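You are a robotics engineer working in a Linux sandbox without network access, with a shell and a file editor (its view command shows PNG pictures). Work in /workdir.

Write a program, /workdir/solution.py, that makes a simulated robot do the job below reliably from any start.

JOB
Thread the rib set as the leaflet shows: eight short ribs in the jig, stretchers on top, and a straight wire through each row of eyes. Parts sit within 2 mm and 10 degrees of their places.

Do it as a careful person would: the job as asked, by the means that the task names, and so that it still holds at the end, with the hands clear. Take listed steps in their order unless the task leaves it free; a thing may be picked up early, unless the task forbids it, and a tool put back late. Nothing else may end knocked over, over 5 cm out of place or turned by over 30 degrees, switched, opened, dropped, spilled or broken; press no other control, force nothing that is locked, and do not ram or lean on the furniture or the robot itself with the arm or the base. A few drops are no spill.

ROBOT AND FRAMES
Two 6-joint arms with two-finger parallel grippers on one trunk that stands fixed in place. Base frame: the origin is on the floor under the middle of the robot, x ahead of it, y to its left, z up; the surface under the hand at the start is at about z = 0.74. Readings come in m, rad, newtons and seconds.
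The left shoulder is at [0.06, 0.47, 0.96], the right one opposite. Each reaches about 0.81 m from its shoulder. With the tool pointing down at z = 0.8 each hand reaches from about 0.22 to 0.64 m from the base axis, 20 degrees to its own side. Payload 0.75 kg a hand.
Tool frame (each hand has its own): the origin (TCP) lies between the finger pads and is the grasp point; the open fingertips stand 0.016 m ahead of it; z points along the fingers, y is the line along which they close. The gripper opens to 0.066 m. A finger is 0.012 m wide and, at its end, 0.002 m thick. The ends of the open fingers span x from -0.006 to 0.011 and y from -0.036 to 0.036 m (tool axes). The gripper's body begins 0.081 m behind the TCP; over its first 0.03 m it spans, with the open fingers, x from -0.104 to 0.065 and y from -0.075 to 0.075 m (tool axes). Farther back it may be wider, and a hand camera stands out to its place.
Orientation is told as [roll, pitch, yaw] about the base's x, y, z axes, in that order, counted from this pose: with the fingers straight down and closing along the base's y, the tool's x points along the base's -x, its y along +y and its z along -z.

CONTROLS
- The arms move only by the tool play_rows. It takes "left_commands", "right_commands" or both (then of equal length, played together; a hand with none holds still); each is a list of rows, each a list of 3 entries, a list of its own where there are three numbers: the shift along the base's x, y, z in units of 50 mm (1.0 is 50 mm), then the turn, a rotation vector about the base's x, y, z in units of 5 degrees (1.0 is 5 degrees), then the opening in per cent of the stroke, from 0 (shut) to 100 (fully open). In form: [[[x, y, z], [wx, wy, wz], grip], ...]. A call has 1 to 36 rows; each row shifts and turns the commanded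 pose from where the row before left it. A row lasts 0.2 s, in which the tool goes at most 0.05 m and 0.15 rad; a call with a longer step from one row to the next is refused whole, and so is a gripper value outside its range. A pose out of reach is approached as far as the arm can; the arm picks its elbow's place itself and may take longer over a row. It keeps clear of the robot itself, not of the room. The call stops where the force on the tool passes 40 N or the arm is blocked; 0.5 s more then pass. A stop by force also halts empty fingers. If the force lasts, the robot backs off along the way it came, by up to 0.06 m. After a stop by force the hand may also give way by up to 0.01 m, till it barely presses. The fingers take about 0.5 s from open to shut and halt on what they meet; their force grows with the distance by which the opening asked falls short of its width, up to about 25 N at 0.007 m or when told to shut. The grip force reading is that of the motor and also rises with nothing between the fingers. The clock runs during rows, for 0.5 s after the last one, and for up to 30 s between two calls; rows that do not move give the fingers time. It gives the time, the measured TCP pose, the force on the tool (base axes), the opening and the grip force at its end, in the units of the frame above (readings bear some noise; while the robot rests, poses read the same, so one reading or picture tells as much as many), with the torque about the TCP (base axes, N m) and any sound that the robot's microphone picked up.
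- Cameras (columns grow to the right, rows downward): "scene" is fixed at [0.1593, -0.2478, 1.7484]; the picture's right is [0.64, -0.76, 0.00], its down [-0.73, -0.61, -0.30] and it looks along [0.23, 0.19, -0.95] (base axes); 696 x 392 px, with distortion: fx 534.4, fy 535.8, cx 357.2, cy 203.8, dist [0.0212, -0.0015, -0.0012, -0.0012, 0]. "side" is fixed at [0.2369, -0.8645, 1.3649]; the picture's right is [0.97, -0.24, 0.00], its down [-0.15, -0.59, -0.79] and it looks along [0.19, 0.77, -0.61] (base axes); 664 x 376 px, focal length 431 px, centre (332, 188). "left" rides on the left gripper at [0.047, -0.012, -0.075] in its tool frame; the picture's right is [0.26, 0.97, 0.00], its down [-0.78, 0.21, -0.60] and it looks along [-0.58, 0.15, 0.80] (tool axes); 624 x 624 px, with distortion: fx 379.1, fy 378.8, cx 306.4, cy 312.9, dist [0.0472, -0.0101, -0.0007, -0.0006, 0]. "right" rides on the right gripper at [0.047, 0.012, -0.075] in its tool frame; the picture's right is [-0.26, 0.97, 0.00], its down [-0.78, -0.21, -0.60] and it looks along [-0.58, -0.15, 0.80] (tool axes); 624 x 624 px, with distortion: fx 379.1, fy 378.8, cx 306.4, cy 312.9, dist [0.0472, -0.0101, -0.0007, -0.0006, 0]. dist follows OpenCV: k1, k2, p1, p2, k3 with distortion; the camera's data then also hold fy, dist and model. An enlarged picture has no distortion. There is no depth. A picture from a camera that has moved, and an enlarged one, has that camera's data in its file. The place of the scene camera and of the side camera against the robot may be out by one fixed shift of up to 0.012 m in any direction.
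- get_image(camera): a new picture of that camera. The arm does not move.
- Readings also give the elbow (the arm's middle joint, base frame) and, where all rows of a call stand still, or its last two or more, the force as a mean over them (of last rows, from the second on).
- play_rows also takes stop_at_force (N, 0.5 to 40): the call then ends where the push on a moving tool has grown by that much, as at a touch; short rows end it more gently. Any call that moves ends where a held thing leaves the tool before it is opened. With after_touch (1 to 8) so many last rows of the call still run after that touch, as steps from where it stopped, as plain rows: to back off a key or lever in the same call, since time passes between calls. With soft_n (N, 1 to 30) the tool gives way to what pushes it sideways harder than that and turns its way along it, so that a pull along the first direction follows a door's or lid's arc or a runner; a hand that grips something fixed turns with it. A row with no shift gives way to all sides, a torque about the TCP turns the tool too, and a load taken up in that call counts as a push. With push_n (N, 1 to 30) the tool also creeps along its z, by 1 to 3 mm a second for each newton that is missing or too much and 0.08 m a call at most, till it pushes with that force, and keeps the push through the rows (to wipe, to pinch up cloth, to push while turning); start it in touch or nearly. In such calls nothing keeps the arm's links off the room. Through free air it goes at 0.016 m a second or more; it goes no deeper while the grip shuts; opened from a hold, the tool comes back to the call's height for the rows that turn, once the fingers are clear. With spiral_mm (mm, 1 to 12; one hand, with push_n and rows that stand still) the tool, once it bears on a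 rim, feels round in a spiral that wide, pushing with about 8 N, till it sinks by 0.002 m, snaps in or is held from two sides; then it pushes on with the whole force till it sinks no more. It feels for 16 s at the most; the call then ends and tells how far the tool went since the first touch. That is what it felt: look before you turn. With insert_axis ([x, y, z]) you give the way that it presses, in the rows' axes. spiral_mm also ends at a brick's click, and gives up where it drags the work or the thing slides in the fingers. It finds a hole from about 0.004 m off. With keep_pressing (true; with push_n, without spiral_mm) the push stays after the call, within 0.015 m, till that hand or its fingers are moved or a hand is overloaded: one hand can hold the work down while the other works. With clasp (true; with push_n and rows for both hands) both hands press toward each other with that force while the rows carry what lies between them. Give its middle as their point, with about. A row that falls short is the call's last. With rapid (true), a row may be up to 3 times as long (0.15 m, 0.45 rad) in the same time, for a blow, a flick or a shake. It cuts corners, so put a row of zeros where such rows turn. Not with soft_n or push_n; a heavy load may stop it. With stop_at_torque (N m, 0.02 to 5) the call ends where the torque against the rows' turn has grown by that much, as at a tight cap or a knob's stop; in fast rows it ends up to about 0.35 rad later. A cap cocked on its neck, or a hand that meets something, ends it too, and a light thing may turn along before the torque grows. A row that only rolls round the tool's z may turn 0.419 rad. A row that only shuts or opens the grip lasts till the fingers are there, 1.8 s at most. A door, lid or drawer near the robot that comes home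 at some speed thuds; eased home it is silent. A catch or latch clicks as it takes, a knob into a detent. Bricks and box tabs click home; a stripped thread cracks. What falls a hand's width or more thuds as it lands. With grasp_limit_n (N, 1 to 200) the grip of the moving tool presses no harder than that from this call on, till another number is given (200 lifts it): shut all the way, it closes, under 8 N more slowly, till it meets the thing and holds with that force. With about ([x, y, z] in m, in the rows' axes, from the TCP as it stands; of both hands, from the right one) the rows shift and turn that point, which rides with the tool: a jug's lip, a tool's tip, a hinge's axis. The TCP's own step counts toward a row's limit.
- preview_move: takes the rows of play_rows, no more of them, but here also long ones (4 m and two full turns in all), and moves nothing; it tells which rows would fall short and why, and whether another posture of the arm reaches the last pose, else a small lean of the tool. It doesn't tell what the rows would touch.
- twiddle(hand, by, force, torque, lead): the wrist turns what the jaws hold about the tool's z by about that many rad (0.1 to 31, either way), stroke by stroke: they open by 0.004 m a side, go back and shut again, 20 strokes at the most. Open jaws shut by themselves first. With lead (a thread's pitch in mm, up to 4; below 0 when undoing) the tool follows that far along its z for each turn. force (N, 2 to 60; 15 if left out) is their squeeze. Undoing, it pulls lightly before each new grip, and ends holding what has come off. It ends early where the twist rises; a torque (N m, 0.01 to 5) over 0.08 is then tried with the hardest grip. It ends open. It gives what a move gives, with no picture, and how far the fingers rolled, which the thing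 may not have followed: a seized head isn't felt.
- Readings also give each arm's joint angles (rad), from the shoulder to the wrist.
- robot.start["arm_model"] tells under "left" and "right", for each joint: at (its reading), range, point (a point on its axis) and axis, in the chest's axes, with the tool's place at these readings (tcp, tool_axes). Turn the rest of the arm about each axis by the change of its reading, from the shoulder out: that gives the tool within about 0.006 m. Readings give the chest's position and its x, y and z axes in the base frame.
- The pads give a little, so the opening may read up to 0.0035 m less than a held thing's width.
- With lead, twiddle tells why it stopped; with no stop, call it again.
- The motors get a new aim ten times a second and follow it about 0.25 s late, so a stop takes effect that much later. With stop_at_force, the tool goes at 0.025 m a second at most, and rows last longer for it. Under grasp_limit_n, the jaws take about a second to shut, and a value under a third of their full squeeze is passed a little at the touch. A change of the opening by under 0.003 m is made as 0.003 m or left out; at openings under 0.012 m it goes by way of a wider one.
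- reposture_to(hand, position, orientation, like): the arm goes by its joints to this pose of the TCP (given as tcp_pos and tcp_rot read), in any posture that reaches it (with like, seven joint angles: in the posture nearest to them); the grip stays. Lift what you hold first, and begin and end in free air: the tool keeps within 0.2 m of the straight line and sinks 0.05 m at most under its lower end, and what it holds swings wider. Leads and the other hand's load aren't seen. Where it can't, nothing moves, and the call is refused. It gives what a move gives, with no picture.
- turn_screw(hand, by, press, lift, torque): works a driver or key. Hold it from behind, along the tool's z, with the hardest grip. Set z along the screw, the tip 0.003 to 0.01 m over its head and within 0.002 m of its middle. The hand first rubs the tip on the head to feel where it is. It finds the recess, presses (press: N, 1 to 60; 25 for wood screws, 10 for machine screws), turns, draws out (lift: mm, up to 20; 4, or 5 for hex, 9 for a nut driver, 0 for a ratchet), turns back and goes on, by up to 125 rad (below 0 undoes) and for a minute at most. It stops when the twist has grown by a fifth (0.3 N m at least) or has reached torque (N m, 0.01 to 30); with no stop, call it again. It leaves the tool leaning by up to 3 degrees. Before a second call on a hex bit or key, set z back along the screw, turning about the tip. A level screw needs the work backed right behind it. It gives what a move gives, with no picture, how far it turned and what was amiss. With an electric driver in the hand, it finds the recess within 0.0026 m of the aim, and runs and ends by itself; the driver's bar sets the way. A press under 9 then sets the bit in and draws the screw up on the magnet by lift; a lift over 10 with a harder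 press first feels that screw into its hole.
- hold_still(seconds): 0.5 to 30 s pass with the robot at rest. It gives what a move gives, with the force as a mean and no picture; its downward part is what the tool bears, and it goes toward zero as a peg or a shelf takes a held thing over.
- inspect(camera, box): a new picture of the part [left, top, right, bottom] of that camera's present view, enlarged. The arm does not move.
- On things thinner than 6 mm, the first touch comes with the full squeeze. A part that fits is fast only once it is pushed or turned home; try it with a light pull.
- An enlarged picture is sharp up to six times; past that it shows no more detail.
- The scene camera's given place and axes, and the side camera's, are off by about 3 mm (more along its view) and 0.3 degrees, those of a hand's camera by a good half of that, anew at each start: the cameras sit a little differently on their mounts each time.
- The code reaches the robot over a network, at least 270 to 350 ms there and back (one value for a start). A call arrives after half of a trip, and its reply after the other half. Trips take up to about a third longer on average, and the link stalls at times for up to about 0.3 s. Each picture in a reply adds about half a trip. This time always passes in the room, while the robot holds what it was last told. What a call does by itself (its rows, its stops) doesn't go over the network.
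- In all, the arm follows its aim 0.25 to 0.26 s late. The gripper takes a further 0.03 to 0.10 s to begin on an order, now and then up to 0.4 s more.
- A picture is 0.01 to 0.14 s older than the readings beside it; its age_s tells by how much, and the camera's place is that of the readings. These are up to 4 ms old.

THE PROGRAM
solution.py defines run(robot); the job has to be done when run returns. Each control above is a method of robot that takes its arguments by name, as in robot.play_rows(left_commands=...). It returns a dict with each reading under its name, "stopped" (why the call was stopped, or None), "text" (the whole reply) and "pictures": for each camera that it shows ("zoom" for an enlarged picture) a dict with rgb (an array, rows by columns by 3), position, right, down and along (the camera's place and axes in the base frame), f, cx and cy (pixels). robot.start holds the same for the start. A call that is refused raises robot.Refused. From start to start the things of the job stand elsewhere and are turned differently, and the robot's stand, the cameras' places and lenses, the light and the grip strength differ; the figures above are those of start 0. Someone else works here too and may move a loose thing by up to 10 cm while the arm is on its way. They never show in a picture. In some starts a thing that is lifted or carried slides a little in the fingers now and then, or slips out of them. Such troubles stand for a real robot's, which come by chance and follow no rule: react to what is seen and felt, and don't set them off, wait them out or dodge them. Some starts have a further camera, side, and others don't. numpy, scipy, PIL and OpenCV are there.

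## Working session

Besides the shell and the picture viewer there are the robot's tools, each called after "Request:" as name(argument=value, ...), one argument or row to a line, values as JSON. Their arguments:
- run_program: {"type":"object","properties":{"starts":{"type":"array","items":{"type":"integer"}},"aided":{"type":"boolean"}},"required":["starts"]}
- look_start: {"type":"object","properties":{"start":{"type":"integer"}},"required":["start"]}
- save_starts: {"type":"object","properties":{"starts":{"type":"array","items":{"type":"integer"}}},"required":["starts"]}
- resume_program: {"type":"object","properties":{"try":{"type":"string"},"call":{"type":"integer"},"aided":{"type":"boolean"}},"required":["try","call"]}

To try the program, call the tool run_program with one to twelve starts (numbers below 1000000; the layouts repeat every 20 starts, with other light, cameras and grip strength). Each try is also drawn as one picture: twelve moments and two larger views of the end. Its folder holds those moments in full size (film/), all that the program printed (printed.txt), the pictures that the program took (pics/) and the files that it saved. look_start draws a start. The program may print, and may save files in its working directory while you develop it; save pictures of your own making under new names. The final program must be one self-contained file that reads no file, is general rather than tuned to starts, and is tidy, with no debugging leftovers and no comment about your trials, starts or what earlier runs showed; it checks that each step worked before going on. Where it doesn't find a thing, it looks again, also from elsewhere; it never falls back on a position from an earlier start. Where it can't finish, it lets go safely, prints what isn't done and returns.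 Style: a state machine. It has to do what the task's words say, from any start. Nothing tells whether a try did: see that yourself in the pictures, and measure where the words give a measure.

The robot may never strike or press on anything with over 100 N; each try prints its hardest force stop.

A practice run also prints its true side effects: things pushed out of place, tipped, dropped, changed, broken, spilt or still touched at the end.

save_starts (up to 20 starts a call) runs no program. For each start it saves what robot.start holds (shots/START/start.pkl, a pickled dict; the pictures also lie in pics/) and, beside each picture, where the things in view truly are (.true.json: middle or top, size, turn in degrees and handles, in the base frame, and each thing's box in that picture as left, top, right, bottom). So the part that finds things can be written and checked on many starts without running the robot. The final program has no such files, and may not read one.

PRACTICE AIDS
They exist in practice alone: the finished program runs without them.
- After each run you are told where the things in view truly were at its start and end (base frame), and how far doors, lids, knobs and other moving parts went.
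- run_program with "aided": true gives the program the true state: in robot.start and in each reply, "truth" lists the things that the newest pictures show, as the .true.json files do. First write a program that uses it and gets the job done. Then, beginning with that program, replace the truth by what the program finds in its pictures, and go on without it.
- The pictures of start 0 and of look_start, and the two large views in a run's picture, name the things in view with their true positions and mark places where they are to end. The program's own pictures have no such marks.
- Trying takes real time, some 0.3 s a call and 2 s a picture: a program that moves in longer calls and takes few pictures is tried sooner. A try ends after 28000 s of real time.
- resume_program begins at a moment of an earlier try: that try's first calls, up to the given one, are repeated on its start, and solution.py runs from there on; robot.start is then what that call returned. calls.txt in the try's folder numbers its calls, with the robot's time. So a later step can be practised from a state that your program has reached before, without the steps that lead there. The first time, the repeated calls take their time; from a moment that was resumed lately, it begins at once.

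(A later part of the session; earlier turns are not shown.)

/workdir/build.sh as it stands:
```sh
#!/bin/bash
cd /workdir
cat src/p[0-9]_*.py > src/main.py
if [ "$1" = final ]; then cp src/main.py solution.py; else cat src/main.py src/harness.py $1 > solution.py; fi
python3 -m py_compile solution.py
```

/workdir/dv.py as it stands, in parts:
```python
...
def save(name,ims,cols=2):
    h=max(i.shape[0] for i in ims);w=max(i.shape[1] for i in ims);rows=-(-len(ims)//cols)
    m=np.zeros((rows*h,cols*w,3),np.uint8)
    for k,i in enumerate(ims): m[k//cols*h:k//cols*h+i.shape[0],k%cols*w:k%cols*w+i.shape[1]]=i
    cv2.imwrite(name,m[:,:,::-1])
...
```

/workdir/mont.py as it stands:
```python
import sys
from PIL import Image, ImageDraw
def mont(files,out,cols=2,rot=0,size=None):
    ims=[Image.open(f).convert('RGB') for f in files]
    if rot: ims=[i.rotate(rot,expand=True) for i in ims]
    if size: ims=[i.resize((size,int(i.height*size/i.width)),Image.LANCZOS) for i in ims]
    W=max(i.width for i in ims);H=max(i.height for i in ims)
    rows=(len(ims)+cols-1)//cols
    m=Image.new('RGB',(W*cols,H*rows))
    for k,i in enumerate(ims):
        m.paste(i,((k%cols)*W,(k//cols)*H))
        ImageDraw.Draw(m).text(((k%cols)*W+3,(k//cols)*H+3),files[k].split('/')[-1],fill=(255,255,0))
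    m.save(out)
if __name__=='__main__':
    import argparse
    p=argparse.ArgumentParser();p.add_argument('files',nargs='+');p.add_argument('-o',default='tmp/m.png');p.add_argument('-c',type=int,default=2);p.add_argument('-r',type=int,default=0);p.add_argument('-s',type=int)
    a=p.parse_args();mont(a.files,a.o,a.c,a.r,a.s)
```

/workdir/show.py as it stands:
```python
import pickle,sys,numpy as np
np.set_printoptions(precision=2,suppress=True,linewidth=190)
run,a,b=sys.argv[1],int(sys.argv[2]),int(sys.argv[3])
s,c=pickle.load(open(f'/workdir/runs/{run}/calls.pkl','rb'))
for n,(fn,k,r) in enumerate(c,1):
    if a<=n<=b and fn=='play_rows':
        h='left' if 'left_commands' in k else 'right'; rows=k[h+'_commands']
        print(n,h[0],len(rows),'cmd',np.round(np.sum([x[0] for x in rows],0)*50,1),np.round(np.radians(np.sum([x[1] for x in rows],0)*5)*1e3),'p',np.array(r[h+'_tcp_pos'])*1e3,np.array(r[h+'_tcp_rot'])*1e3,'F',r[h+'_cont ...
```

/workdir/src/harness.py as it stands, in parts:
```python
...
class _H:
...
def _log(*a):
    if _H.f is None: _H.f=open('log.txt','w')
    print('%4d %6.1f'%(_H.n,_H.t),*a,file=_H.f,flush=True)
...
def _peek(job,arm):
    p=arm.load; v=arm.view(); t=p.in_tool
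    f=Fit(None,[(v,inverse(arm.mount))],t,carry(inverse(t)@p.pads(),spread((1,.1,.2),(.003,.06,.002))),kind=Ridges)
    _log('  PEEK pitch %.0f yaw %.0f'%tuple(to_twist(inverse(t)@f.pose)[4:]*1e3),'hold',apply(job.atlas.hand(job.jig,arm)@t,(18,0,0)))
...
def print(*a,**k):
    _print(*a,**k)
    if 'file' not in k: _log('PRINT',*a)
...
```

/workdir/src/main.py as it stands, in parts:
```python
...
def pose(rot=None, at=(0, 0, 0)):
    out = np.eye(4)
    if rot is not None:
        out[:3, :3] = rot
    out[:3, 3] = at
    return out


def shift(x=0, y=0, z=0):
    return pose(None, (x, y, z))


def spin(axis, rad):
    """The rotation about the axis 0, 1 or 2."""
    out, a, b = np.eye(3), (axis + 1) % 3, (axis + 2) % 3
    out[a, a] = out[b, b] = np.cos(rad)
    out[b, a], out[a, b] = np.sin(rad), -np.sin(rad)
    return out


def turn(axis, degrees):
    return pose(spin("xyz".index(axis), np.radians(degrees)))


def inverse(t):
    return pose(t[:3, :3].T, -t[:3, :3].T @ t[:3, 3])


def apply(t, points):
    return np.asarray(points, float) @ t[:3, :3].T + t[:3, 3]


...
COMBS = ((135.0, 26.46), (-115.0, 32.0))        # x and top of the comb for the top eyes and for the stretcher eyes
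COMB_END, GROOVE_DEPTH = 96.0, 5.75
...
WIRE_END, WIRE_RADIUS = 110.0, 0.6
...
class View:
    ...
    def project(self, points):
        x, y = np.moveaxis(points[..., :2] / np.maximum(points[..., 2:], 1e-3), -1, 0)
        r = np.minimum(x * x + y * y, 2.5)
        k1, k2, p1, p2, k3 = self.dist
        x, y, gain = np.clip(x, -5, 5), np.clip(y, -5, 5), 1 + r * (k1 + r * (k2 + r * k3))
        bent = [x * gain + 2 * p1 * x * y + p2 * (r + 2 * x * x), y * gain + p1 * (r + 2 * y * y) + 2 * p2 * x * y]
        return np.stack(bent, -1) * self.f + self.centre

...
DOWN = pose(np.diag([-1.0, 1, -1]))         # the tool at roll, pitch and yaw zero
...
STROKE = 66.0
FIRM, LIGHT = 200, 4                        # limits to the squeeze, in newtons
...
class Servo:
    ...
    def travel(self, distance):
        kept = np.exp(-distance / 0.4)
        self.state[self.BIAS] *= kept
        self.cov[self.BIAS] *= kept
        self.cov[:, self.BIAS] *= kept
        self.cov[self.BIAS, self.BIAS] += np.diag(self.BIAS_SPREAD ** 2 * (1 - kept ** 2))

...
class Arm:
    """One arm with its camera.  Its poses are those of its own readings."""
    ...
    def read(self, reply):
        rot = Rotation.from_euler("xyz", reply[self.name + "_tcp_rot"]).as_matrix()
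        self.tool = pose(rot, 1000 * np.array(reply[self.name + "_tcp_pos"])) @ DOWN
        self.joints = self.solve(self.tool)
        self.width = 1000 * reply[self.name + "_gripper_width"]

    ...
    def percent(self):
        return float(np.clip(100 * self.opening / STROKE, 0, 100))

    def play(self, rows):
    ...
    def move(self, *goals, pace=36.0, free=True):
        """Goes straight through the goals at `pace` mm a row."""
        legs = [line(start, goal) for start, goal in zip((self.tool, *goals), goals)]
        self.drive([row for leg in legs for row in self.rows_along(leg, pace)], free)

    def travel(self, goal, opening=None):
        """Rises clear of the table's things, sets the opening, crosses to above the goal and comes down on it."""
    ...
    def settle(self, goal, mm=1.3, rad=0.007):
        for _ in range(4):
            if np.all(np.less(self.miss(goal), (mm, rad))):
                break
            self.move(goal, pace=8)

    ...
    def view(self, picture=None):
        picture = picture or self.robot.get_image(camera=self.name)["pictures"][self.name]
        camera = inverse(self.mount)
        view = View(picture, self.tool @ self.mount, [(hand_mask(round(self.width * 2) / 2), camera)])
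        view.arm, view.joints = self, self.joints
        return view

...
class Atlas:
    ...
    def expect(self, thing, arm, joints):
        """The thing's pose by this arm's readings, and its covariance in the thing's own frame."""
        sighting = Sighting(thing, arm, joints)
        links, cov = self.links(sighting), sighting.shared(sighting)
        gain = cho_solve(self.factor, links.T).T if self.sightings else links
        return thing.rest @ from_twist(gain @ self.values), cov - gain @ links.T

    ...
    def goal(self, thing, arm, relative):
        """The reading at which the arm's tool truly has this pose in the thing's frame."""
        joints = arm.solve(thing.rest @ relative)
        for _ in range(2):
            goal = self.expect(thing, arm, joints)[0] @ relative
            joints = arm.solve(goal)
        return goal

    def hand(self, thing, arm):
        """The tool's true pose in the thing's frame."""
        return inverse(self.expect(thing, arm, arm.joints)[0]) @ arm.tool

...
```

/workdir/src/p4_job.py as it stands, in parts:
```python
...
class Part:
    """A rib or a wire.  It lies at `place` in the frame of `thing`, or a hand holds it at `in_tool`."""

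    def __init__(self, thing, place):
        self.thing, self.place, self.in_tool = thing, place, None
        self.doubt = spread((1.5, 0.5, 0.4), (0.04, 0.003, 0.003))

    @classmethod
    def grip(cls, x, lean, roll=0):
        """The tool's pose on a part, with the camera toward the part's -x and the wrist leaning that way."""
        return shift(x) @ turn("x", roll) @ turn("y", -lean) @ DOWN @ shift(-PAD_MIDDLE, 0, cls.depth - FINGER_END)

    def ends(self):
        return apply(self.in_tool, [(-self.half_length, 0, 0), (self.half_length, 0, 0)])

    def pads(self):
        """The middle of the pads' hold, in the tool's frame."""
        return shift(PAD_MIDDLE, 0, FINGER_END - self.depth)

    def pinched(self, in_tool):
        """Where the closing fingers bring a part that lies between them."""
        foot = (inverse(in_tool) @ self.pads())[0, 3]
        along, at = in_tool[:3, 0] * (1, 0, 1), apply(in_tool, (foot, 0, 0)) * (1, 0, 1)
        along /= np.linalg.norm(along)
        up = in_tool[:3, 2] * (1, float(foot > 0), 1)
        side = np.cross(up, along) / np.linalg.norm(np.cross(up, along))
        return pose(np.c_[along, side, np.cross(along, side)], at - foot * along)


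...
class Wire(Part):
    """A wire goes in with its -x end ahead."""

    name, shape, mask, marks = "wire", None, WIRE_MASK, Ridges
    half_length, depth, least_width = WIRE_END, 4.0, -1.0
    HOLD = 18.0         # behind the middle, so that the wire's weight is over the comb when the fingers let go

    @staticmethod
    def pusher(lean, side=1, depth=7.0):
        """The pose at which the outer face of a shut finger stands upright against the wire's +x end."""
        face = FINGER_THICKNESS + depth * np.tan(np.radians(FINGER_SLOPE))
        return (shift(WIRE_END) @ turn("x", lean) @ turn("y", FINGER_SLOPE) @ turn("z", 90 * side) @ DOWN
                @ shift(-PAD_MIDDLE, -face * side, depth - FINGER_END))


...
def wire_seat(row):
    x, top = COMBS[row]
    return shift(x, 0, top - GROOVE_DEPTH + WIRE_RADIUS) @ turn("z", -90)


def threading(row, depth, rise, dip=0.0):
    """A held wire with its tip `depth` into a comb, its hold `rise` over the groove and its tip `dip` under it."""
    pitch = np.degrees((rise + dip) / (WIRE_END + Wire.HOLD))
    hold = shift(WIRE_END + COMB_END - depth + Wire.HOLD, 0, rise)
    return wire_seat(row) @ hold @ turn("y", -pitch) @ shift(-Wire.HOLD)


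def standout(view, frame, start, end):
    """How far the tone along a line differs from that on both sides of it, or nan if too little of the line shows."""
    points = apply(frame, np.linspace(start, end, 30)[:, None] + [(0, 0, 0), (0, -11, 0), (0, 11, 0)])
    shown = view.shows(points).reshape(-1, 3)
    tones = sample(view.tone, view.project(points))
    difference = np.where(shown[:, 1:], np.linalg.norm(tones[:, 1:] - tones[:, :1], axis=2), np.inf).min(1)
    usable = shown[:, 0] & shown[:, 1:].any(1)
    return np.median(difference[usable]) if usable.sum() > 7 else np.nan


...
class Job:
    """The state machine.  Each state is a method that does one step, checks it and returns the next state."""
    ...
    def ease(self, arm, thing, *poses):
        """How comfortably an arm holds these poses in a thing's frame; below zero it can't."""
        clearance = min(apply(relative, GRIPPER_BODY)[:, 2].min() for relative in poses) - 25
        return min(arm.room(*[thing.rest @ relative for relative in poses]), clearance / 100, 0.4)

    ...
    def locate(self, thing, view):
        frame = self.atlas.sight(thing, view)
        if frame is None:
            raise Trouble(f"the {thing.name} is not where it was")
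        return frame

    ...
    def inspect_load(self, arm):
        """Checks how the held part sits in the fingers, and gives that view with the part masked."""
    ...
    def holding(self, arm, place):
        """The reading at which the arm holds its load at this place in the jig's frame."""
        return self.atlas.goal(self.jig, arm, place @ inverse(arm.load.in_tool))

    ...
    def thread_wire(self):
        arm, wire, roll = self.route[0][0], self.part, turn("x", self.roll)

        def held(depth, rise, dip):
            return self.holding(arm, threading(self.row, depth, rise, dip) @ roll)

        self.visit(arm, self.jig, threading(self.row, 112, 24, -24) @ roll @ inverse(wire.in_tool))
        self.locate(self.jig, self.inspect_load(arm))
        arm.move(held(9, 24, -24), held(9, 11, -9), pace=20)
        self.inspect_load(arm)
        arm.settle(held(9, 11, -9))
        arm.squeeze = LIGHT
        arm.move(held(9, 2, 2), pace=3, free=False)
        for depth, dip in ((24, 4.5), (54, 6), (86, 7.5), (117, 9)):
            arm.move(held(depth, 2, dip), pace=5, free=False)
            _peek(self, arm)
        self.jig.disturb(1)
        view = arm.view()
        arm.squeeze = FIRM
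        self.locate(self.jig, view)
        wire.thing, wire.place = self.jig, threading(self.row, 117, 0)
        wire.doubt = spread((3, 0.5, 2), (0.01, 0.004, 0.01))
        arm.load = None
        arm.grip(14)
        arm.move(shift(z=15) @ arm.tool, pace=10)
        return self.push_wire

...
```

```bash
cd /workdir; sed -n '/STATE take_wire/,$p' runs/007_start2/log.txt; python3 mont.py runs/007_start2/pics/{297,299,301,303,304,309}_right.png -c 3 -o tmp/m.png
```

```text
  18  410.8 STATE take_wire slot None [] real 67
  19  416.2   rows l 18 w 65.7 ff 0.0 F [2.4, -0.6, 0.7] 
  19  416.2   travel l at [289. 470. 960.] miss [0.70 -0.20 0.00 |-0.0 2.0 2.0] q [-0.   -0.37  2.28  0.    1.23  0.  ]
  20  420.2   rows r 15 w 66.0 ff 0.1 F [-6.0, -3.5, -0.5] 
  20  420.2   travel r at [ 532. -223.  867.] miss [-0.96 -2.16 2.17 |2.1 5.6 2.8] q [0.47 0.72 1.12 0.04 1.3  1.72]
  21  420.2   fit 11 n 202 share 0.81 weak 0.72 [0.73 0.98 2.82 |0.2 15.7 2.8] sd [0.06 0.05 0.16 |3.9 1.6 0.7]
  21  420.2   sight wire holder ok
  21  420.2   fit wire n 131 share 0.98 weak 0.98 [0.02 -0.25 -0.01 |-0.0 0.0 -0.5] sd [1.50 0.04 0.40 |40.0 3.0 0.6]
  21  420.2   part wire [-109.98   17.8    17.89  110.02   17.7    17.89] roll -0.0
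  21  420.2   wire_end 1 -0.5
  21  420.2   fit wire n 137 share 0.98 weak 0.96 [-0.00 0.06 -0.01 |0.0 -0.1 -0.9] sd [1.50 0.07 0.40 |40.0 3.0 0.8]
  21  420.2   part wire [-110.    -17.83   17.88  110.    -18.04   17.91] roll 0.0
  21  420.2   wire_end 1 0.5
  22  423.8   rows r 7 w 66.0 ff 0.0 F [-7.1, -1.7, 0.1] 
  22  423.8   travel r at [ 579. -298.  823.] miss [0.54 -1.28 1.97 |5.9 -1.6 6.2] q [0.18 0.86 1.06 0.4  1.28 1.32]
  23  423.8   fit 11 n 178 share 0.93 weak 0.83 [-0.70 0.50 0.43 |-3.7 0.4 0.9] sd [0.08 0.05 0.18 |3.9 1.7 0.7]
  23  423.8   sight wire holder ok
  23  423.8   fit wire n 95 share 0.99 weak 0.98 [-0.00 0.06 -0.00 |-0.0 0.0 0.5] sd [1.50 0.05 0.40 |40.0 3.0 0.8]
  23  423.8   part wire [-110.49   17.81   17.9   109.51   17.81   17.88] roll 0.0
  24  425.9   rows r 1 w 15.0 ff 0.1 F [-4.2, -1.1, 0.4] 
  25  428.8   rows r 10 w 15.0 ff 0.0 F [-1.8, -0.6, 1.6] 
  25  428.8   move r at [ 576. -280.  774.] miss [-0.02 0.39 -0.25 |-2.0 -0.7 -5.8] q [0.22 0.94 1.08 0.42 1.17 1.3 ]
  26  428.8   fit 11 n 133 share 0.93 weak 0.78 [-0.20 -0.09 -0.66 |-3.2 0.7 -0.5] sd [0.12 0.04 0.11 |3.2 1.1 0.9]
  26  428.8   sight wire holder ok
  26  428.8   fit wire n 94 share 0.94 weak 0.93 [-0.01 0.13 -0.01 |0.0 0.1 0.5] sd [1.50 0.06 0.40 |40.0 3.0 0.7]
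  26  428.8   part wire [-110.49   17.89   17.89  109.51   17.99   17.87] roll 0.0
  27  430.9   rows r 1 w 0.0 ff 31.9 F [-2.6, -0.9, 2.8] 
  28  432.9   rows r 5 w 0.0 ff 31.7 F [-0.9, 0.1, -2.6] 
  28  432.9   move r at [ 574. -279.  785.] miss [-0.43 -1.31 1.85 |8.3 1.9 6.5] q [0.22 0.92 1.07 0.42 1.2  1.32]
  28  432.9 STATE thread_wire slot None [('r', 26, -20)] real 93
  29  437.6   rows r 18 w 0.0 ff 31.8 F [-7.4, -4.1, 1.5] 
  29  437.6   travel r at [637. -87. 795.] miss [0.34 -2.82 0.32 |8.2 0.5 0.4] q [0.59 1.03 0.94 0.   0.48 2.07]
  30  437.6   fit wire n 32 share 0.93 weak 0.92 [0.00 0.26 -0.38 |0.0 -0.9 -0.6] sd [1.00 0.13 0.93 |30.1 9.5 2.1]
  30  437.6   load in jig [ 132.94   16.46   43.16  133.24 -203.54   43.48] roll 32.5
  30  437.6   fit 98 n 294 share 0.75 weak 0.69 [-0.17 0.23 -0.44 |-3.4 3.8 -1.1] sd [0.10 0.12 0.37 |2.5 1.8 1.1]
  30  437.6   sight jig ok
  31  442.0   rows r 12 w 0.0 ff 32.2 F [-4.1, -2.1, 1.6] 
  31  442.0   move r at [ 639. -190.  785.] miss [2.17 1.23 0.17 |-7.8 0.4 2.9] q [0.43 0.87 1.3  0.27 0.28 1.68]
  32  442.0   fit wire n 32 share 0.99 weak 0.99 [0.00 0.00 -0.01 |0.0 -0.2 -0.1] sd [1.00 0.13 0.93 |30.1 9.4 2.0]
  32  442.0   load in jig [ 136.39  -84.89   32.03  135.4  -304.87   34.7 ] roll 33.2
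  33  443.9   rows r 2 w 0.0 ff 32.2 F [-0.1, 1.5, -0.7] 
  33  443.9   move r at [ 639. -191.  785.] miss [1.00 1.11 0.17 |-2.1 3.7 -1.6] q [0.42 0.87 1.3  0.3  0.29 1.66]
  34  445.3   rows r 2 w 0.0 ff 32.5 F [6.4, 3.4, -2.0] 
  34  445.3   move r at [ 639. -190.  785.] miss [2.19 0.88 -0.21 |0.2 9.9 1.9] q [0.42 0.87 1.3  0.32 0.29 1.64]
  35  446.7   rows r 2 w 0.0 ff 32.3 F [2.5, 0.2, -0.2] 
  35  446.7   move r at [ 639. -191.  785.] miss [1.07 1.10 -0.34 |-4.7 6.6 3.0] q [0.42 0.87 1.31 0.31 0.28 1.65]
  36  448.0   rows r 2 w 0.0 ff 32.4 F [-0.6, -0.7, -0.9] 
  36  448.0   move r at [ 638. -192.  784.] miss [-0.17 -0.43 -0.25 |0.3 0.2 6.5] q [0.42 0.87 1.31 0.29 0.28 1.67]
  37  450.2   rows r 6 w 0.0 ff 32.8 F [-5.9, -3.2, 1.5] 
  37  450.2   move r at [ 639. -191.  775.] miss [0.54 0.04 0.24 |0.7 1.9 3.0] q [0.43 0.89 1.29 0.25 0.28 1.7 ]
  38  452.3   rows r 6 w 0.0 ff 32.8 F [-5.4, -3.5, 3.1] 
  38  452.3   move r at [ 639. -178.  775.] miss [-1.32 0.49 0.24 |0.5 2.7 5.2] q [0.46 0.91 1.24 0.13 0.31 1.83]
  39  452.3   fit wire n 33 share 0.99 weak 0.99 [0.09 0.02 -0.90 |0.2 -51.2 -0.7] sd [0.89 0.08 0.46 |2.9 20.6 2.0]
  39  452.3   PEEK pitch -51 yaw -1 hold [ 135.75 -201.13   23.05]
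  40  455.8   rows r 10 w 0.0 ff 32.5 F [-5.8, -3.2, 2.2] 
  40  455.8   move r at [ 639. -148.  774.] miss [-2.84 0.56 -0.29 |-1.7 -0.8 11.8] q [ 0.51  0.96  1.14 -0.    0.37  1.99]
  41  455.8   fit wire n 33 share 0.99 weak 0.98 [0.15 0.04 -0.80 |0.2 -43.2 -0.6] sd [0.89 0.08 0.46 |2.9 20.6 2.0]
  41  455.8   PEEK pitch -43 yaw -1 hold [ 135.87 -172.75   23.16]
  42  459.6   rows r 11 w 0.0 ff 32.5 F [-5.4, -4.4, 1.9] 
  42  459.6   move r at [ 642. -118.  774.] miss [-5.83 2.79 0.33 |-9.7 0.0 16.2] q [ 0.55  1.03  1.   -0.08  0.44  2.1 ]
  43  459.6   fit wire n 32 share 0.94 weak 0.95 [0.03 0.00 0.42 |-0.1 25.6 0.3] sd [0.89 0.08 0.46 |2.9 20.8 2.0]
  43  459.6   PEEK pitch 26 yaw 0 hold [ 138.66 -143.26   23.31]
  44  463.4   rows r 11 w 0.0 ff 32.8 F [-6.5, -6.4, 2.7] 
  44  463.4   move r at [642. -86. 775.] miss [-4.96 3.00 -0.59 |-8.3 -5.1 17.2] q [ 0.6   1.11  0.82 -0.14  0.56  2.18]
  45  463.4   fit wire n 32 share 0.96 weak 0.95 [0.04 0.01 0.49 |-0.1 30.5 0.4] sd [0.89 0.08 0.46 |2.9 20.7 2.0]
  45  463.4   PEEK pitch 30 yaw 0 hold [ 138.27 -111.78   24.43]
  46  463.4   fit 98 n 215 share 0.75 weak 0.60 [1.32 2.12 -0.53 |-1.4 -1.8 9.3] sd [0.12 0.12 0.41 |2.4 2.0 1.1]
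  46  463.4   sight jig ok
  47  466.5   rows r 1 w 14.1 ff 0.1 F [1.1, 0.6, 0.1] 
  48  468.1   rows r 4 w 14.1 ff 0.0 F [6.1, 5.2, -3.1] 
  48  468.1   move r at [644. -85. 792.] miss [0.71 2.28 -0.30 |-6.0 3.2 2.3] q [ 0.6   1.08  0.82 -0.13  0.58  2.17]
  48  468.1 STATE push_wire slot None [('r', 26, -20)] real 160
  49  473.8   rows r 23 w 66.0 ff 0.0 F [1.0, 0.5, 1.5] 
  49  473.8   travel r at [ 630. -126.  820.] miss [1.22 0.96 0.23 |-1.4 2.2 2.9] q [ 0.55  0.92  1.01 -0.03  0.63  0.52]
  50  473.8   fit 98 n 200 share 0.67 weak 0.43 [-0.07 -0.22 0.68 |4.6 -1.9 4.7] sd [0.20 0.25 0.44 |2.1 2.8 2.0]
  50  473.8   sight jig ok
  50  473.8   fit wire n 72 share 0.93 weak 0.87 [-1.10 0.04 0.66 |0.0 5.1 -33.1] sd [2.95 0.48 0.51 |10.0 3.7 3.8]
  50  473.8   part wire [ 138.69   22.04   22.52  131.4  -197.84   21.41] roll -0.0
  50  473.8   wire_end 1 7.5
  51  477.8   rows r 11 w 0.0 ff 23.8 F [-5.3, -1.4, 3.1] 
  51  477.8   travel r at [ 648. -191.  792.] miss [0.64 -0.80 0.17 |3.3 5.8 3.4] q [ 0.38  0.91  1.19  0.5   0.46 -0.09]
  52  480.5   rows r 9 w 0.0 ff 24.1 F [-6.1, -3.1, 1.7] 
  52  480.5   move r at [ 648. -183.  770.] miss [0.89 0.96 1.03 |2.6 0.9 1.5] q [ 0.39  0.96  1.16  0.51  0.42 -0.1 ]
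  53  485.5   rows r 20 w 0.0 ff 24.1 F [-8.0, -5.1, 1.4] 
  53  485.5   move r at [649. -87. 773.] miss [-0.38 -1.17 0.10 |1.9 -4.1 3.7] q [0.54 1.14 0.78 0.22 0.57 0.31]
  55  487.8   rows r 4 w 0.0 ff 23.8 F [9.0, 5.1, -2.8] 
  55  487.8   move r at [649. -95. 777.] miss [-1.55 2.15 -0.85 |-6.9 -2.3 1.6] q [0.53 1.11 0.83 0.26 0.55 0.26]
  56  490.7   rows r 10 w 65.7 ff 0.1 F [0.4, 0.7, 1.1] 
  56  490.7   travel r at [635. -95. 820.] miss [-0.78 -0.42 -0.18 |2.1 -2.2 5.7] q [0.54 0.97 0.96 0.26 0.56 0.27]
  57  490.7   fit 98 n 278 share 0.57 weak 0.44 [0.13 1.62 0.22 |-0.7 1.3 11.6] sd [0.14 0.15 0.39 |1.5 2.6 1.5]
  57  490.7   sight jig ok
  57  490.7   fit wire n 94 share 0.08 weak 0.04 [-0.36 0.37 6.28 |0.0 5.1 -31.6] sd [3.00 0.49 0.54 |10.0 3.8 5.4]
  57  490.7 PRINT the wire is not where it was
```

View /workdir/tmp/m.png

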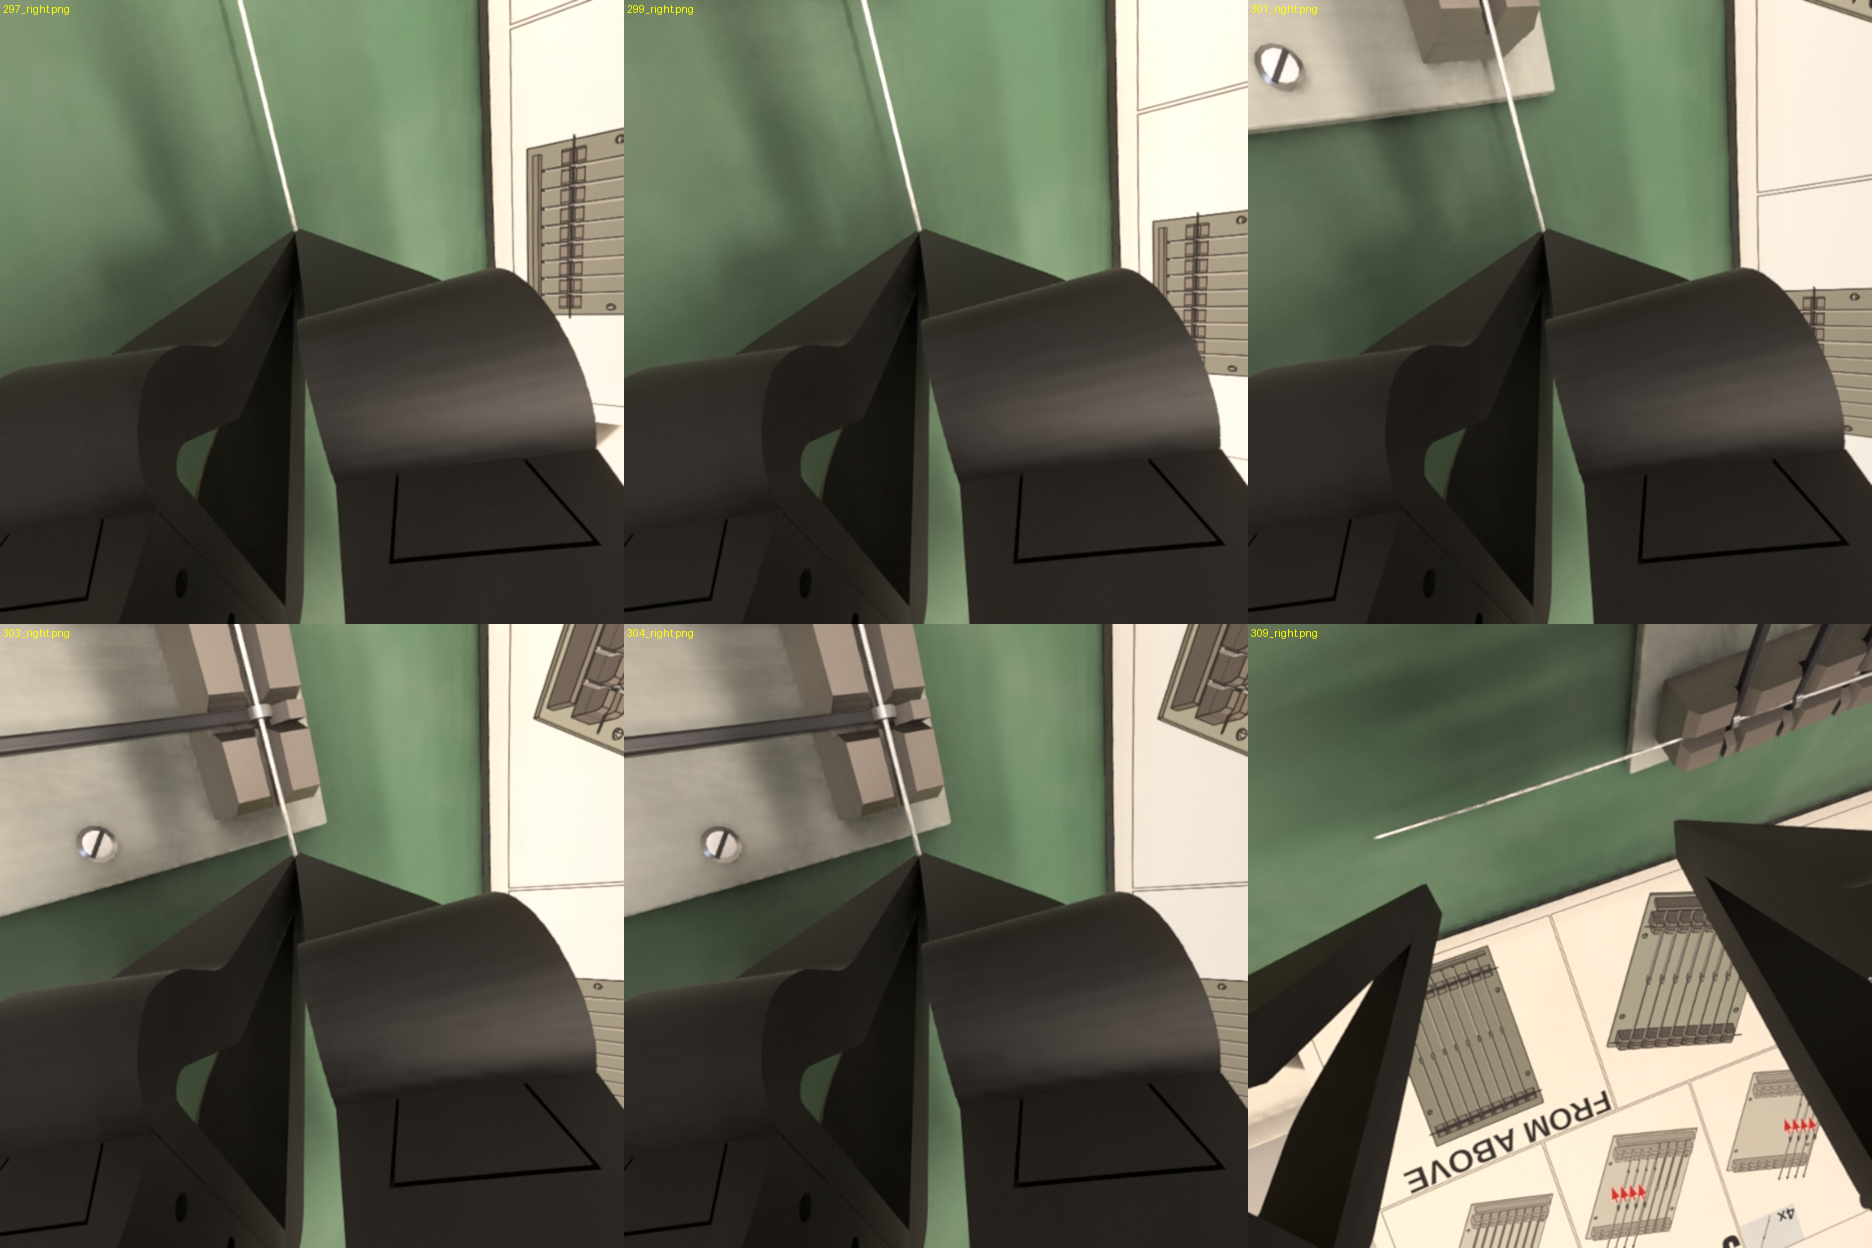

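```bash
cd /workdir; python3 - <<'E'
from PIL import Image
a=Image.open('runs/007_start2/pics/309_right.png').crop((380,0,624,180)).resize((976,720),Image.LANCZOS)
b=Image.open('runs/007_start2/pics/316_right.png').crop((150,0,624,350)).resize((976,720),Image.LANCZOS)
m=Image.new('RGB',(1952,720)); m.paste(a,(0,0)); m.paste(b,(976,0)); m.save('tmp/m.png')
E
```

```text
(no output)
```

View /workdir/tmp/m.png

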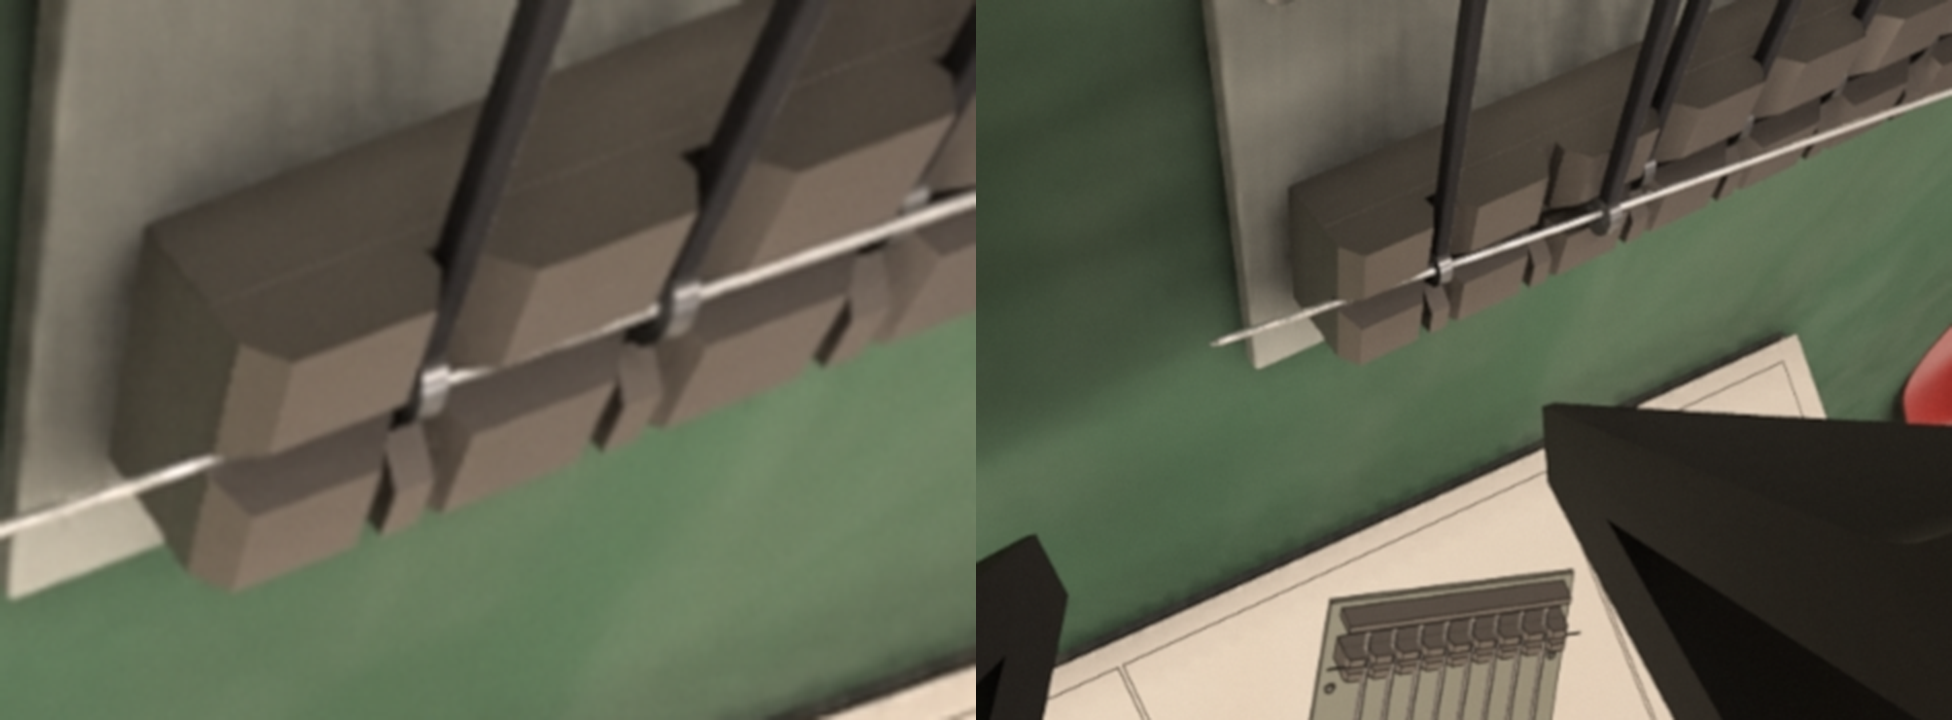

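```bash
cd /workdir; cat > tmp/x1.py <<'E'

class _Done(Exception): pass
_grip=Arm.grip
def _test(self,opening):
    if opening!=0: return _grip(self,opening)
    def still(n=4): self.play([[[0,0,0],[0,0,0],self.percent()]]*n)
    for o in (0.1,0.4,0.8):
        _log('OPEN',o); _grip(self,o); still(); _grip(self,15)
    for lim in (1,2,4,7):
        _log('LIMIT',lim); self.squeeze=lim; _grip(self,0); still(); still(8); _grip(self,15)
    self.squeeze=FIRM
    _log('FULL then 0.4'); _grip(self,0); _grip(self,0.4); still()
    raise _Done()
Arm.grip=_test
E
./build.sh tmp/x1.py
```

```text
(no output)
```

Request:
resume_program(
  try="005_start2",
  call=217,
)

```text
start 2: the program ran to its end; ended at 479 s after 56 calls; force stops 0; side effects: set lace0 is still touched; picture: runs/008_start2/film.png
truly, at the start (base frame, m): threading jig middle [0.51, 0.035, 0.756], turned -90.0 degrees; short black rib middle [0.506, 0.379, 0.764], turned -90.0 degrees; short black rib middle [0.506, 0.355, 0.764], turned -90.0 degrees; short black rib middle [0.513, 0.331, 0.764], turned 90.0 degrees; short black rib middle [0.506, 0.307, 0.764], turned -90.0 degrees; short black rib middle [0.506, 0.283, 0.764], turned -90.0 degrees; short black rib middle [0.513, 0.259, 0.764], turned 90.0 degrees; short black rib middle [0.507, 0.235, 0.764], turned -90.0 degrees; short black rib middle [0.507, 0.211, 0.764], turned -90.0 degrees; straight wire middle [0.566, -0.255, 0.759], turned -72.0 degrees; straight wire middle [0.532, -0.267, 0.759], turned -72.0 degrees; long rib holder middle [0.51, 0.295, 0.754], turned -90.0 degrees; wire holder middle [0.549, -0.261, 0.75], turned -72.0 degrees
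truly, at the end (base frame, m): threading jig middle [0.51, 0.037, 0.756], turned -90.0 degrees; short black rib middle [0.506, 0.071, 0.765], turned -90.0 degrees; short black rib middle [0.506, 0.048, 0.765], turned -90.0 degrees; short black rib middle [0.507, 0.114, 0.765], turned -90.0 degrees; short black rib middle [0.506, 0.004, 0.765], turned -90.0 degrees; short black rib middle [0.506, 0.026, 0.765], turned -90.0 degrees; short black rib middle [0.506, 0.092, 0.765], turned -90.0 degrees; short black rib middle [0.506, -0.04, 0.765], turned -90.0 degrees; short black rib middle [0.506, -0.018, 0.765], turned -90.0 degrees; straight wire middle [0.57, -0.257, 0.759], turned -72.0 degrees; straight wire middle [0.535, -0.266, 0.759], turned -71.0 degrees; wire holder middle [0.552, -0.26, 0.75], turned -72.0 degrees; white tray middle [0.845, -0.415, 0.755], turned -90.0 degrees; rib set leaflet middle [0.848, -0.068, 0.873], turned -93.0 degrees; long rib holder middle [0.51, 0.295, 0.754], turned -90.0 degrees
     ~~~~~~~~~~~~~~^^
  File "solution.py", line 951, in run
    state = state()
  File "solution.py", line 1336, in f
    _log('STATE',name,'slot',self.slot,[(a.name[0],round(float(g[0,3])),round(float(np.degrees(np.arcsin(g[0,2]))))) for a,g in (self.route or [])],'real %.0f'%(_tm.time()-_H.t0)); return orig(self)
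                                                                                                                                                                                            ~~~~^^^^^^
  File "solution.py", line 1200, in take_wire
    self.take(arm, self.part, grip)
    ~~~~~~~~~^^^^^^^^^^^^^^^^^^^^^^
  File "solution.py", line 1097, in take
    self.close_on(arm, part, grip)
    ~~~~~~~~~~~~~^^^^^^^^^^^^^^^^^
  File "solution.py", line 1109, in close_on
    arm.grip(0)
    ~~~~~~~~^^^
  File "solution.py", line 1365, in _test
    raise _Done()
<run_path>._Done

calls 56 time 478.5 real 153
```

```bash
cd /workdir; sed -n '/OPEN 0.1/,/Traceback/p' runs/008_start2/log.txt
```

```text
  28  432.1 OPEN 0.1
  29  433.4   rows r 1 w 0.0 ff 32.4 F [3.0, 1.1, -0.5] 
  30  435.1   rows r 4 w 0.0 ff 32.0 F [2.6, 0.2, -0.7] 
  31  436.4   rows r 1 w 15.0 ff 0.1 F [-4.3, -0.4, -0.2] 
  31  436.4 OPEN 0.4
  32  437.7   rows r 1 w 0.0 ff 32.9 F [-2.7, -0.2, -1.0] 
  33  439.5   rows r 4 w 0.0 ff 32.6 F [-2.3, -0.2, 0.5] 
  34  440.8   rows r 1 w 15.0 ff 0.0 F [-1.2, 0.2, 0.2] 
  34  440.8 OPEN 0.8
  35  442.1   rows r 1 w 0.0 ff 32.8 F [-4.6, -0.5, 0.0] 
  36  443.8   rows r 4 w 0.0 ff 32.9 F [-4.0, -0.4, 0.1] 
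  37  445.2   rows r 1 w 15.0 ff 0.1 F [0.5, -0.1, -1.0] 
  37  445.2 LIMIT 1
  38  447.0   rows r 1 w 0.3 ff 14.3 F [2.8, 0.7, -0.5] 
  39  448.7   rows r 4 w 0.3 ff 14.2 F [1.8, 0.0, 0.4] 
  40  451.2   rows r 8 w 0.3 ff 14.3 F [1.1, -0.4, -0.2] 
  41  452.6   rows r 1 w 15.3 ff 0.1 F [0.5, -0.2, 0.1] 
  41  452.6 LIMIT 2
  42  454.2   rows r 1 w 0.3 ff 10.6 F [-0.4, 0.1, 1.2] 
  43  456.0   rows r 4 w 0.3 ff 10.7 F [0.0, 0.4, 0.3] 
  44  458.5   rows r 8 w 0.3 ff 10.9 F [0.7, -0.4, -0.1] 
  45  459.8   rows r 1 w 15.3 ff 0.0 F [0.9, 0.3, 0.5] 
  45  459.8 LIMIT 4
  46  461.5   rows r 1 w 0.6 ff 8.9 F [0.2, 0.9, -0.5] 
  47  463.2   rows r 4 w 0.6 ff 8.5 F [0.8, 0.0, -0.1] 
  48  465.7   rows r 8 w 0.6 ff 8.9 F [0.5, 1.0, 0.8] 
  49  467.1   rows r 1 w 14.4 ff 0.1 F [1.1, 0.1, 0.1] 
  49  467.1 LIMIT 7
  50  468.9   rows r 1 w 0.0 ff 19.8 F [-0.4, 1.4, 0.0] 
  51  470.6   rows r 4 w 0.0 ff 19.9 F [0.4, 0.7, 0.4] 
  52  473.1   rows r 8 w 0.0 ff 19.9 F [0.0, 1.2, 0.7] 
  53  474.5   rows r 1 w 15.0 ff 0.0 F [0.2, 0.4, 0.6] 
  53  474.5 FULL then 0.4
  54  475.6   rows r 1 w 0.0 ff 31.9 F [0.8, 0.9, -0.3] 
  55  476.8   rows r 1 w 0.0 ff 32.2 F [0.2, -0.5, 0.5] 
  56  478.5   rows r 4 w 0.0 ff 31.7 F [0.2, -0.2, -0.1] 
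  56  478.5 Traceback (most recent call last):
```

```bash
cd /workdir; python3 - <<'E'
import cv2,numpy as np,glob
for run,ns in (('007_start2',(287,290,297,299,301,303)),):
  for n in ns:
    im=cv2.imread(f'runs/{run}/pics/{n}_right.png').astype(float).mean(2)
    pts=[]
    for r in range(2,222,2):
        c0=int(240+r*56/230); seg=im[r,c0-12:c0+13]; seg=np.clip(seg-(seg.max()-50),0,None); pts.append((r,c0-12+(seg*np.arange(25)).sum()/seg.sum()))
    pts=np.array(pts); p=np.polyfit(pts[:,0],pts[:,1],1); res=pts[:,1]-np.polyval(p,pts[:,0]); ok=abs(res)<1; p=np.polyfit(pts[ok,0],pts[ok,1],1)
    print(n,np.polyval(p,[0,225]).round(2),ok.mean())
E
python3 show.py 007_start2 36 48
```

```text
287 [237.57 294.07] 1.0
290 [237.65 294.04] 1.0
297 [239.56 294.15] 1.0
299 [239.31 294.26] 1.0
301 [236.37 294.  ] 0.9818181818181818
303 [236.2  293.92] 0.9818181818181818
36 r 2 cmd [1.4 0.7 2.1] [ 2. -3.  0.] p [ 638.1 -192.3  783.8] [  639.   297. -1398.] F [-0.6, -0.7, -0.9] [0.01, -0.02, 0.03] w 0.0
37 r 6 cmd [ -2.    3.1 -17. ] [-21.   9.   6.] p [ 638.6 -191.3  774.9] [  636.   281. -1395.] F [-5.9, -3.2, 1.5] [0.09, -0.06, 0.02] w 0.0
38 r 6 cmd [-0.4 15.9  0.2] [-18.   3.   2.] p [ 639.2 -177.5  774.6] [  630.   265. -1396.] F [-5.4, -3.5, 3.1] [0.09, -0.03, -0.02] w 0.0
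40 r 10 cmd [-0.3 31.2  0.6] [-9.  3.  3.] p [ 639.3 -148.5  774.5] [  625.   256. -1402.] F [-5.8, -3.2, 2.2] [0.03, -0.06, -0.01] w 0.0
42 r 11 cmd [-0.4 33.1  0.7] [-9.  3.  3.] p [ 642.1 -118.5  774.4] [  627.   249. -1403.] F [-5.4, -4.4, 1.9] [0.08, -0.05, -0.13] w 0.0
44 r 11 cmd [-0.5 31.9  0.7] [-9.  3.  4.] p [641.8 -86.2 775.4] [  620.   235. -1404.] F [-6.5, -6.4, 2.7] [0.1, -0.03, -0.05] w 0.0
47 r 1 cmd [0 0 0] [0. 0. 0.] p [642.1 -85.8 775.5] [  622.   237. -1403.] F [1.1, 0.6, 0.1] [-0.09, 0.0, 0.02] w 0.0141
48 r 4 cmd [ 6.9 -6.2 35.6] [ 21. -23. -20.] p [643.7 -85.2 792.2] [  628.   241. -1403.] F [6.1, 5.2, -3.1] [0.03, -0.02, 0.0] w 0.0141
```

```bash
cd /workdir; python3 - <<'E'
import re
s=open('src/p4_job.py').read()
a=s.index('def threading('); b=s.index('def standout(')
s=s[:a]+'''def threading(row, depth, rise, dip=0.0):
    """A held wire with its tip `depth` into a comb, its hold `rise` over the groove and its tip `dip` under it."""
    hold = shift(WIRE_END + COMB_END - depth + Wire.HOLD, 0, rise)
    return wire_seat(row) @ hold @ shift(-Wire.HOLD) @ Wire.dipped(rise + dip)


def watching(row, arm, tilt):
    """Tool poses from which an arm's camera sees a whole comb, `tilt` degrees from straight above it."""
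    x, top = COMBS[row]
    return [shift(x, 0, top) @ turn("y", tilt) @ shift(0, y * arm.side, 165) @ turn("y", -outward)
            @ turn("x", -(33 + 0.22 * y) * arm.side) @ turn("z", 90 * arm.side) @ DOWN @ shift(*-arm.mount[:3, 3])
            for y in range(30, 111, 20) for outward in (0, 10, 20)]


'''+s[b:]
s=s.replace('''    @staticmethod
    def pusher(''','''    @classmethod
    def dipped(cls, mm):
        """Turns a wire about its hold, so that the tip goes down this far."""
        return shift(cls.HOLD) @ pose(spin(1, -mm / (WIRE_END + cls.HOLD))) @ shift(-cls.HOLD)

    @staticmethod
    def pusher(''')
s=s.replace("            _peek(self, arm)\n","")
open('src/p4_job.py','w').write(s)
E
cat > tmp/x2.py <<'E'

ORDER=[1,0]; PRESS=1.0; RISE=2.5; DIP0=1.5; DIPRATE=1.2/22
def _zoom(job,eye,p,half=52):
    pl=job.atlas.expect(job.jig,eye,eye.joints)[0]
    u,v=job._v.project(apply(inverse(eye.tool@eye.mount)@pl,[p]))[0]
    u,v=int(np.clip(u,half,624-half)),int(np.clip(v,half,624-half))
    r=job.robot.inspect(camera=eye.name,box=[u-half,v-half,u+half,v+half])
    cv2.imwrite('z%04d.jpg'%_H.n,np.asarray(r['pictures']['zoom']['rgb'])[:,:,::-1])
def _choose(self):
    if not ORDER: return self.finish
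    self.threaded=[True,True]; self.threaded[ORDER.pop(0)]=False
    self.right.squeeze=3
    return self.take_wire
Job.choose=_choose
def _thread(self):
    arm, wire, roll, eye = self.route[0][0], self.part, turn("x", self.roll), self.left
    _log('THREAD row',self.row,'roll',self.roll)
    def held(depth, rise, press, dip=0):
        return self.holding(arm, threading(self.row, depth, rise, press) @ roll @ Wire.dipped(dip))
    rel=max(watching(self.row,eye,-18),key=lambda p:min(self.ease(eye,self.jig,p),.2))
    eye.travel(self.atlas.goal(self.jig,eye,rel),STROKE)
    self._v=eye.view(); self.locate(self.jig,self._v)
    arm.travel(held(112,24,-24))
    self.locate(self.jig, self.inspect_load(arm))
    arm.move(held(9, 24, -24), held(9, 11, -9), pace=20)
    self.inspect_load(arm)
    arm.settle(held(9, 11, -9))
    x,top=COMBS[self.row]
    _zoom(self,eye,(x,-87,top))
    for depth in (9,16,30,41,52,63,74,85,96,107,117):
        g=held(depth,RISE,PRESS,DIP0+DIPRATE*(depth-9))
        arm.move(g,pace=3 if depth==9 else 4,free=False)
        _log('  DEPTH',depth,'rigid wire',apply(self.atlas.hand(self.jig,arm)@wire.in_tool,[(-110,0,0),(18,0,0)]).ravel()-[x,-96,top-5.15]*2)
        _zoom(self,eye,(x,depth-96,top-5))
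        if depth in (9,52,96): arm.view()
    self.locate(self.jig,eye.view())
    arm.load = None
    arm.grip(14)
    arm.move(shift(z=15) @ arm.tool, pace=10)
    eye.view()
    seat=wire_seat(self.row)
    pusher = max((Wire.pusher(lean) for lean in (0, -10, 10, -20, 20, -30, 30)),
                     key=lambda pusher: self.ease(arm, self.jig, seat @ pusher, seat @ shift(100) @ pusher))
    out=89
    arm.travel(self.atlas.goal(self.jig, arm, seat @ shift(out + 14, 0, 20) @ pusher),0)
    arm.move(*[self.atlas.goal(self.jig, arm, seat @ shift(out + gap, 0, -1) @ pusher) for gap in (14, 6)], pace=8)
    for out,z in ((66,0),(44,.5),(22,1),(1,1.5)):
        arm.move(self.atlas.goal(self.jig, arm, seat @ shift(out, 0, z) @ pusher), pace=6)
        _zoom(self,eye,(x,110-out,top-5))
    arm.move(self.atlas.goal(self.jig, arm, seat @ shift(12, 0, 3) @ pusher), pace=8)
    self.locate(self.jig,eye.view())
    return self.choose
Job.thread_wire=_thread
E
./build.sh tmp/x2.py
```

```text
(no output)
```

Request:
resume_program(
  try="005_start2",
  call=217,
)

```text
start 2: the program ran to its end; ended at 631 s after 142 calls; force stops 0; side effects: none; picture: runs/009_start2/film.png
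truly, at the start (base frame, m): threading jig middle [0.51, 0.035, 0.756], turned -90.0 degrees; short black rib middle [0.506, 0.379, 0.764], turned -90.0 degrees; short black rib middle [0.506, 0.355, 0.764], turned -90.0 degrees; short black rib middle [0.513, 0.331, 0.764], turned 90.0 degrees; short black rib middle [0.506, 0.307, 0.764], turned -90.0 degrees; short black rib middle [0.506, 0.283, 0.764], turned -90.0 degrees; short black rib middle [0.513, 0.259, 0.764], turned 90.0 degrees; short black rib middle [0.507, 0.235, 0.764], turned -90.0 degrees; short black rib middle [0.507, 0.211, 0.764], turned -90.0 degrees; straight wire middle [0.566, -0.255, 0.759], turned -72.0 degrees; straight wire middle [0.532, -0.267, 0.759], turned -72.0 degrees; long rib holder middle [0.51, 0.295, 0.754], turned -90.0 degrees; wire holder middle [0.549, -0.261, 0.75], turned -72.0 degrees
truly, at the end (base frame, m): threading jig middle [0.51, 0.037, 0.756], turned -90.0 degrees; short black rib middle [0.506, 0.071, 0.765], turned -90.0 degrees; short black rib middle [0.506, 0.048, 0.765], turned -90.0 degrees; short black rib middle [0.507, 0.114, 0.765], turned -90.0 degrees; short black rib middle [0.506, 0.005, 0.765], turned -90.0 degrees; short black rib middle [0.506, 0.026, 0.765], turned -90.0 degrees; short black rib middle [0.506, 0.092, 0.765], turned -90.0 degrees; short black rib middle [0.505, -0.039, 0.765], turned -90.0 degrees; short black rib middle [0.505, -0.017, 0.765], turned -90.0 degrees; straight wire middle [0.395, 0.037, 0.767], turned -90.0 degrees; straight wire middle [0.645, 0.035, 0.762], turned -90.0 degrees; long rib holder middle [0.51, 0.295, 0.754], turned -90.0 degrees; wire holder middle [0.547, -0.262, 0.75], turned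 -72.0 degrees; red rosette middle [0.535, -0.775, 0.76], turned -90.0 degrees
calls 142 time 630.6 real 475
```

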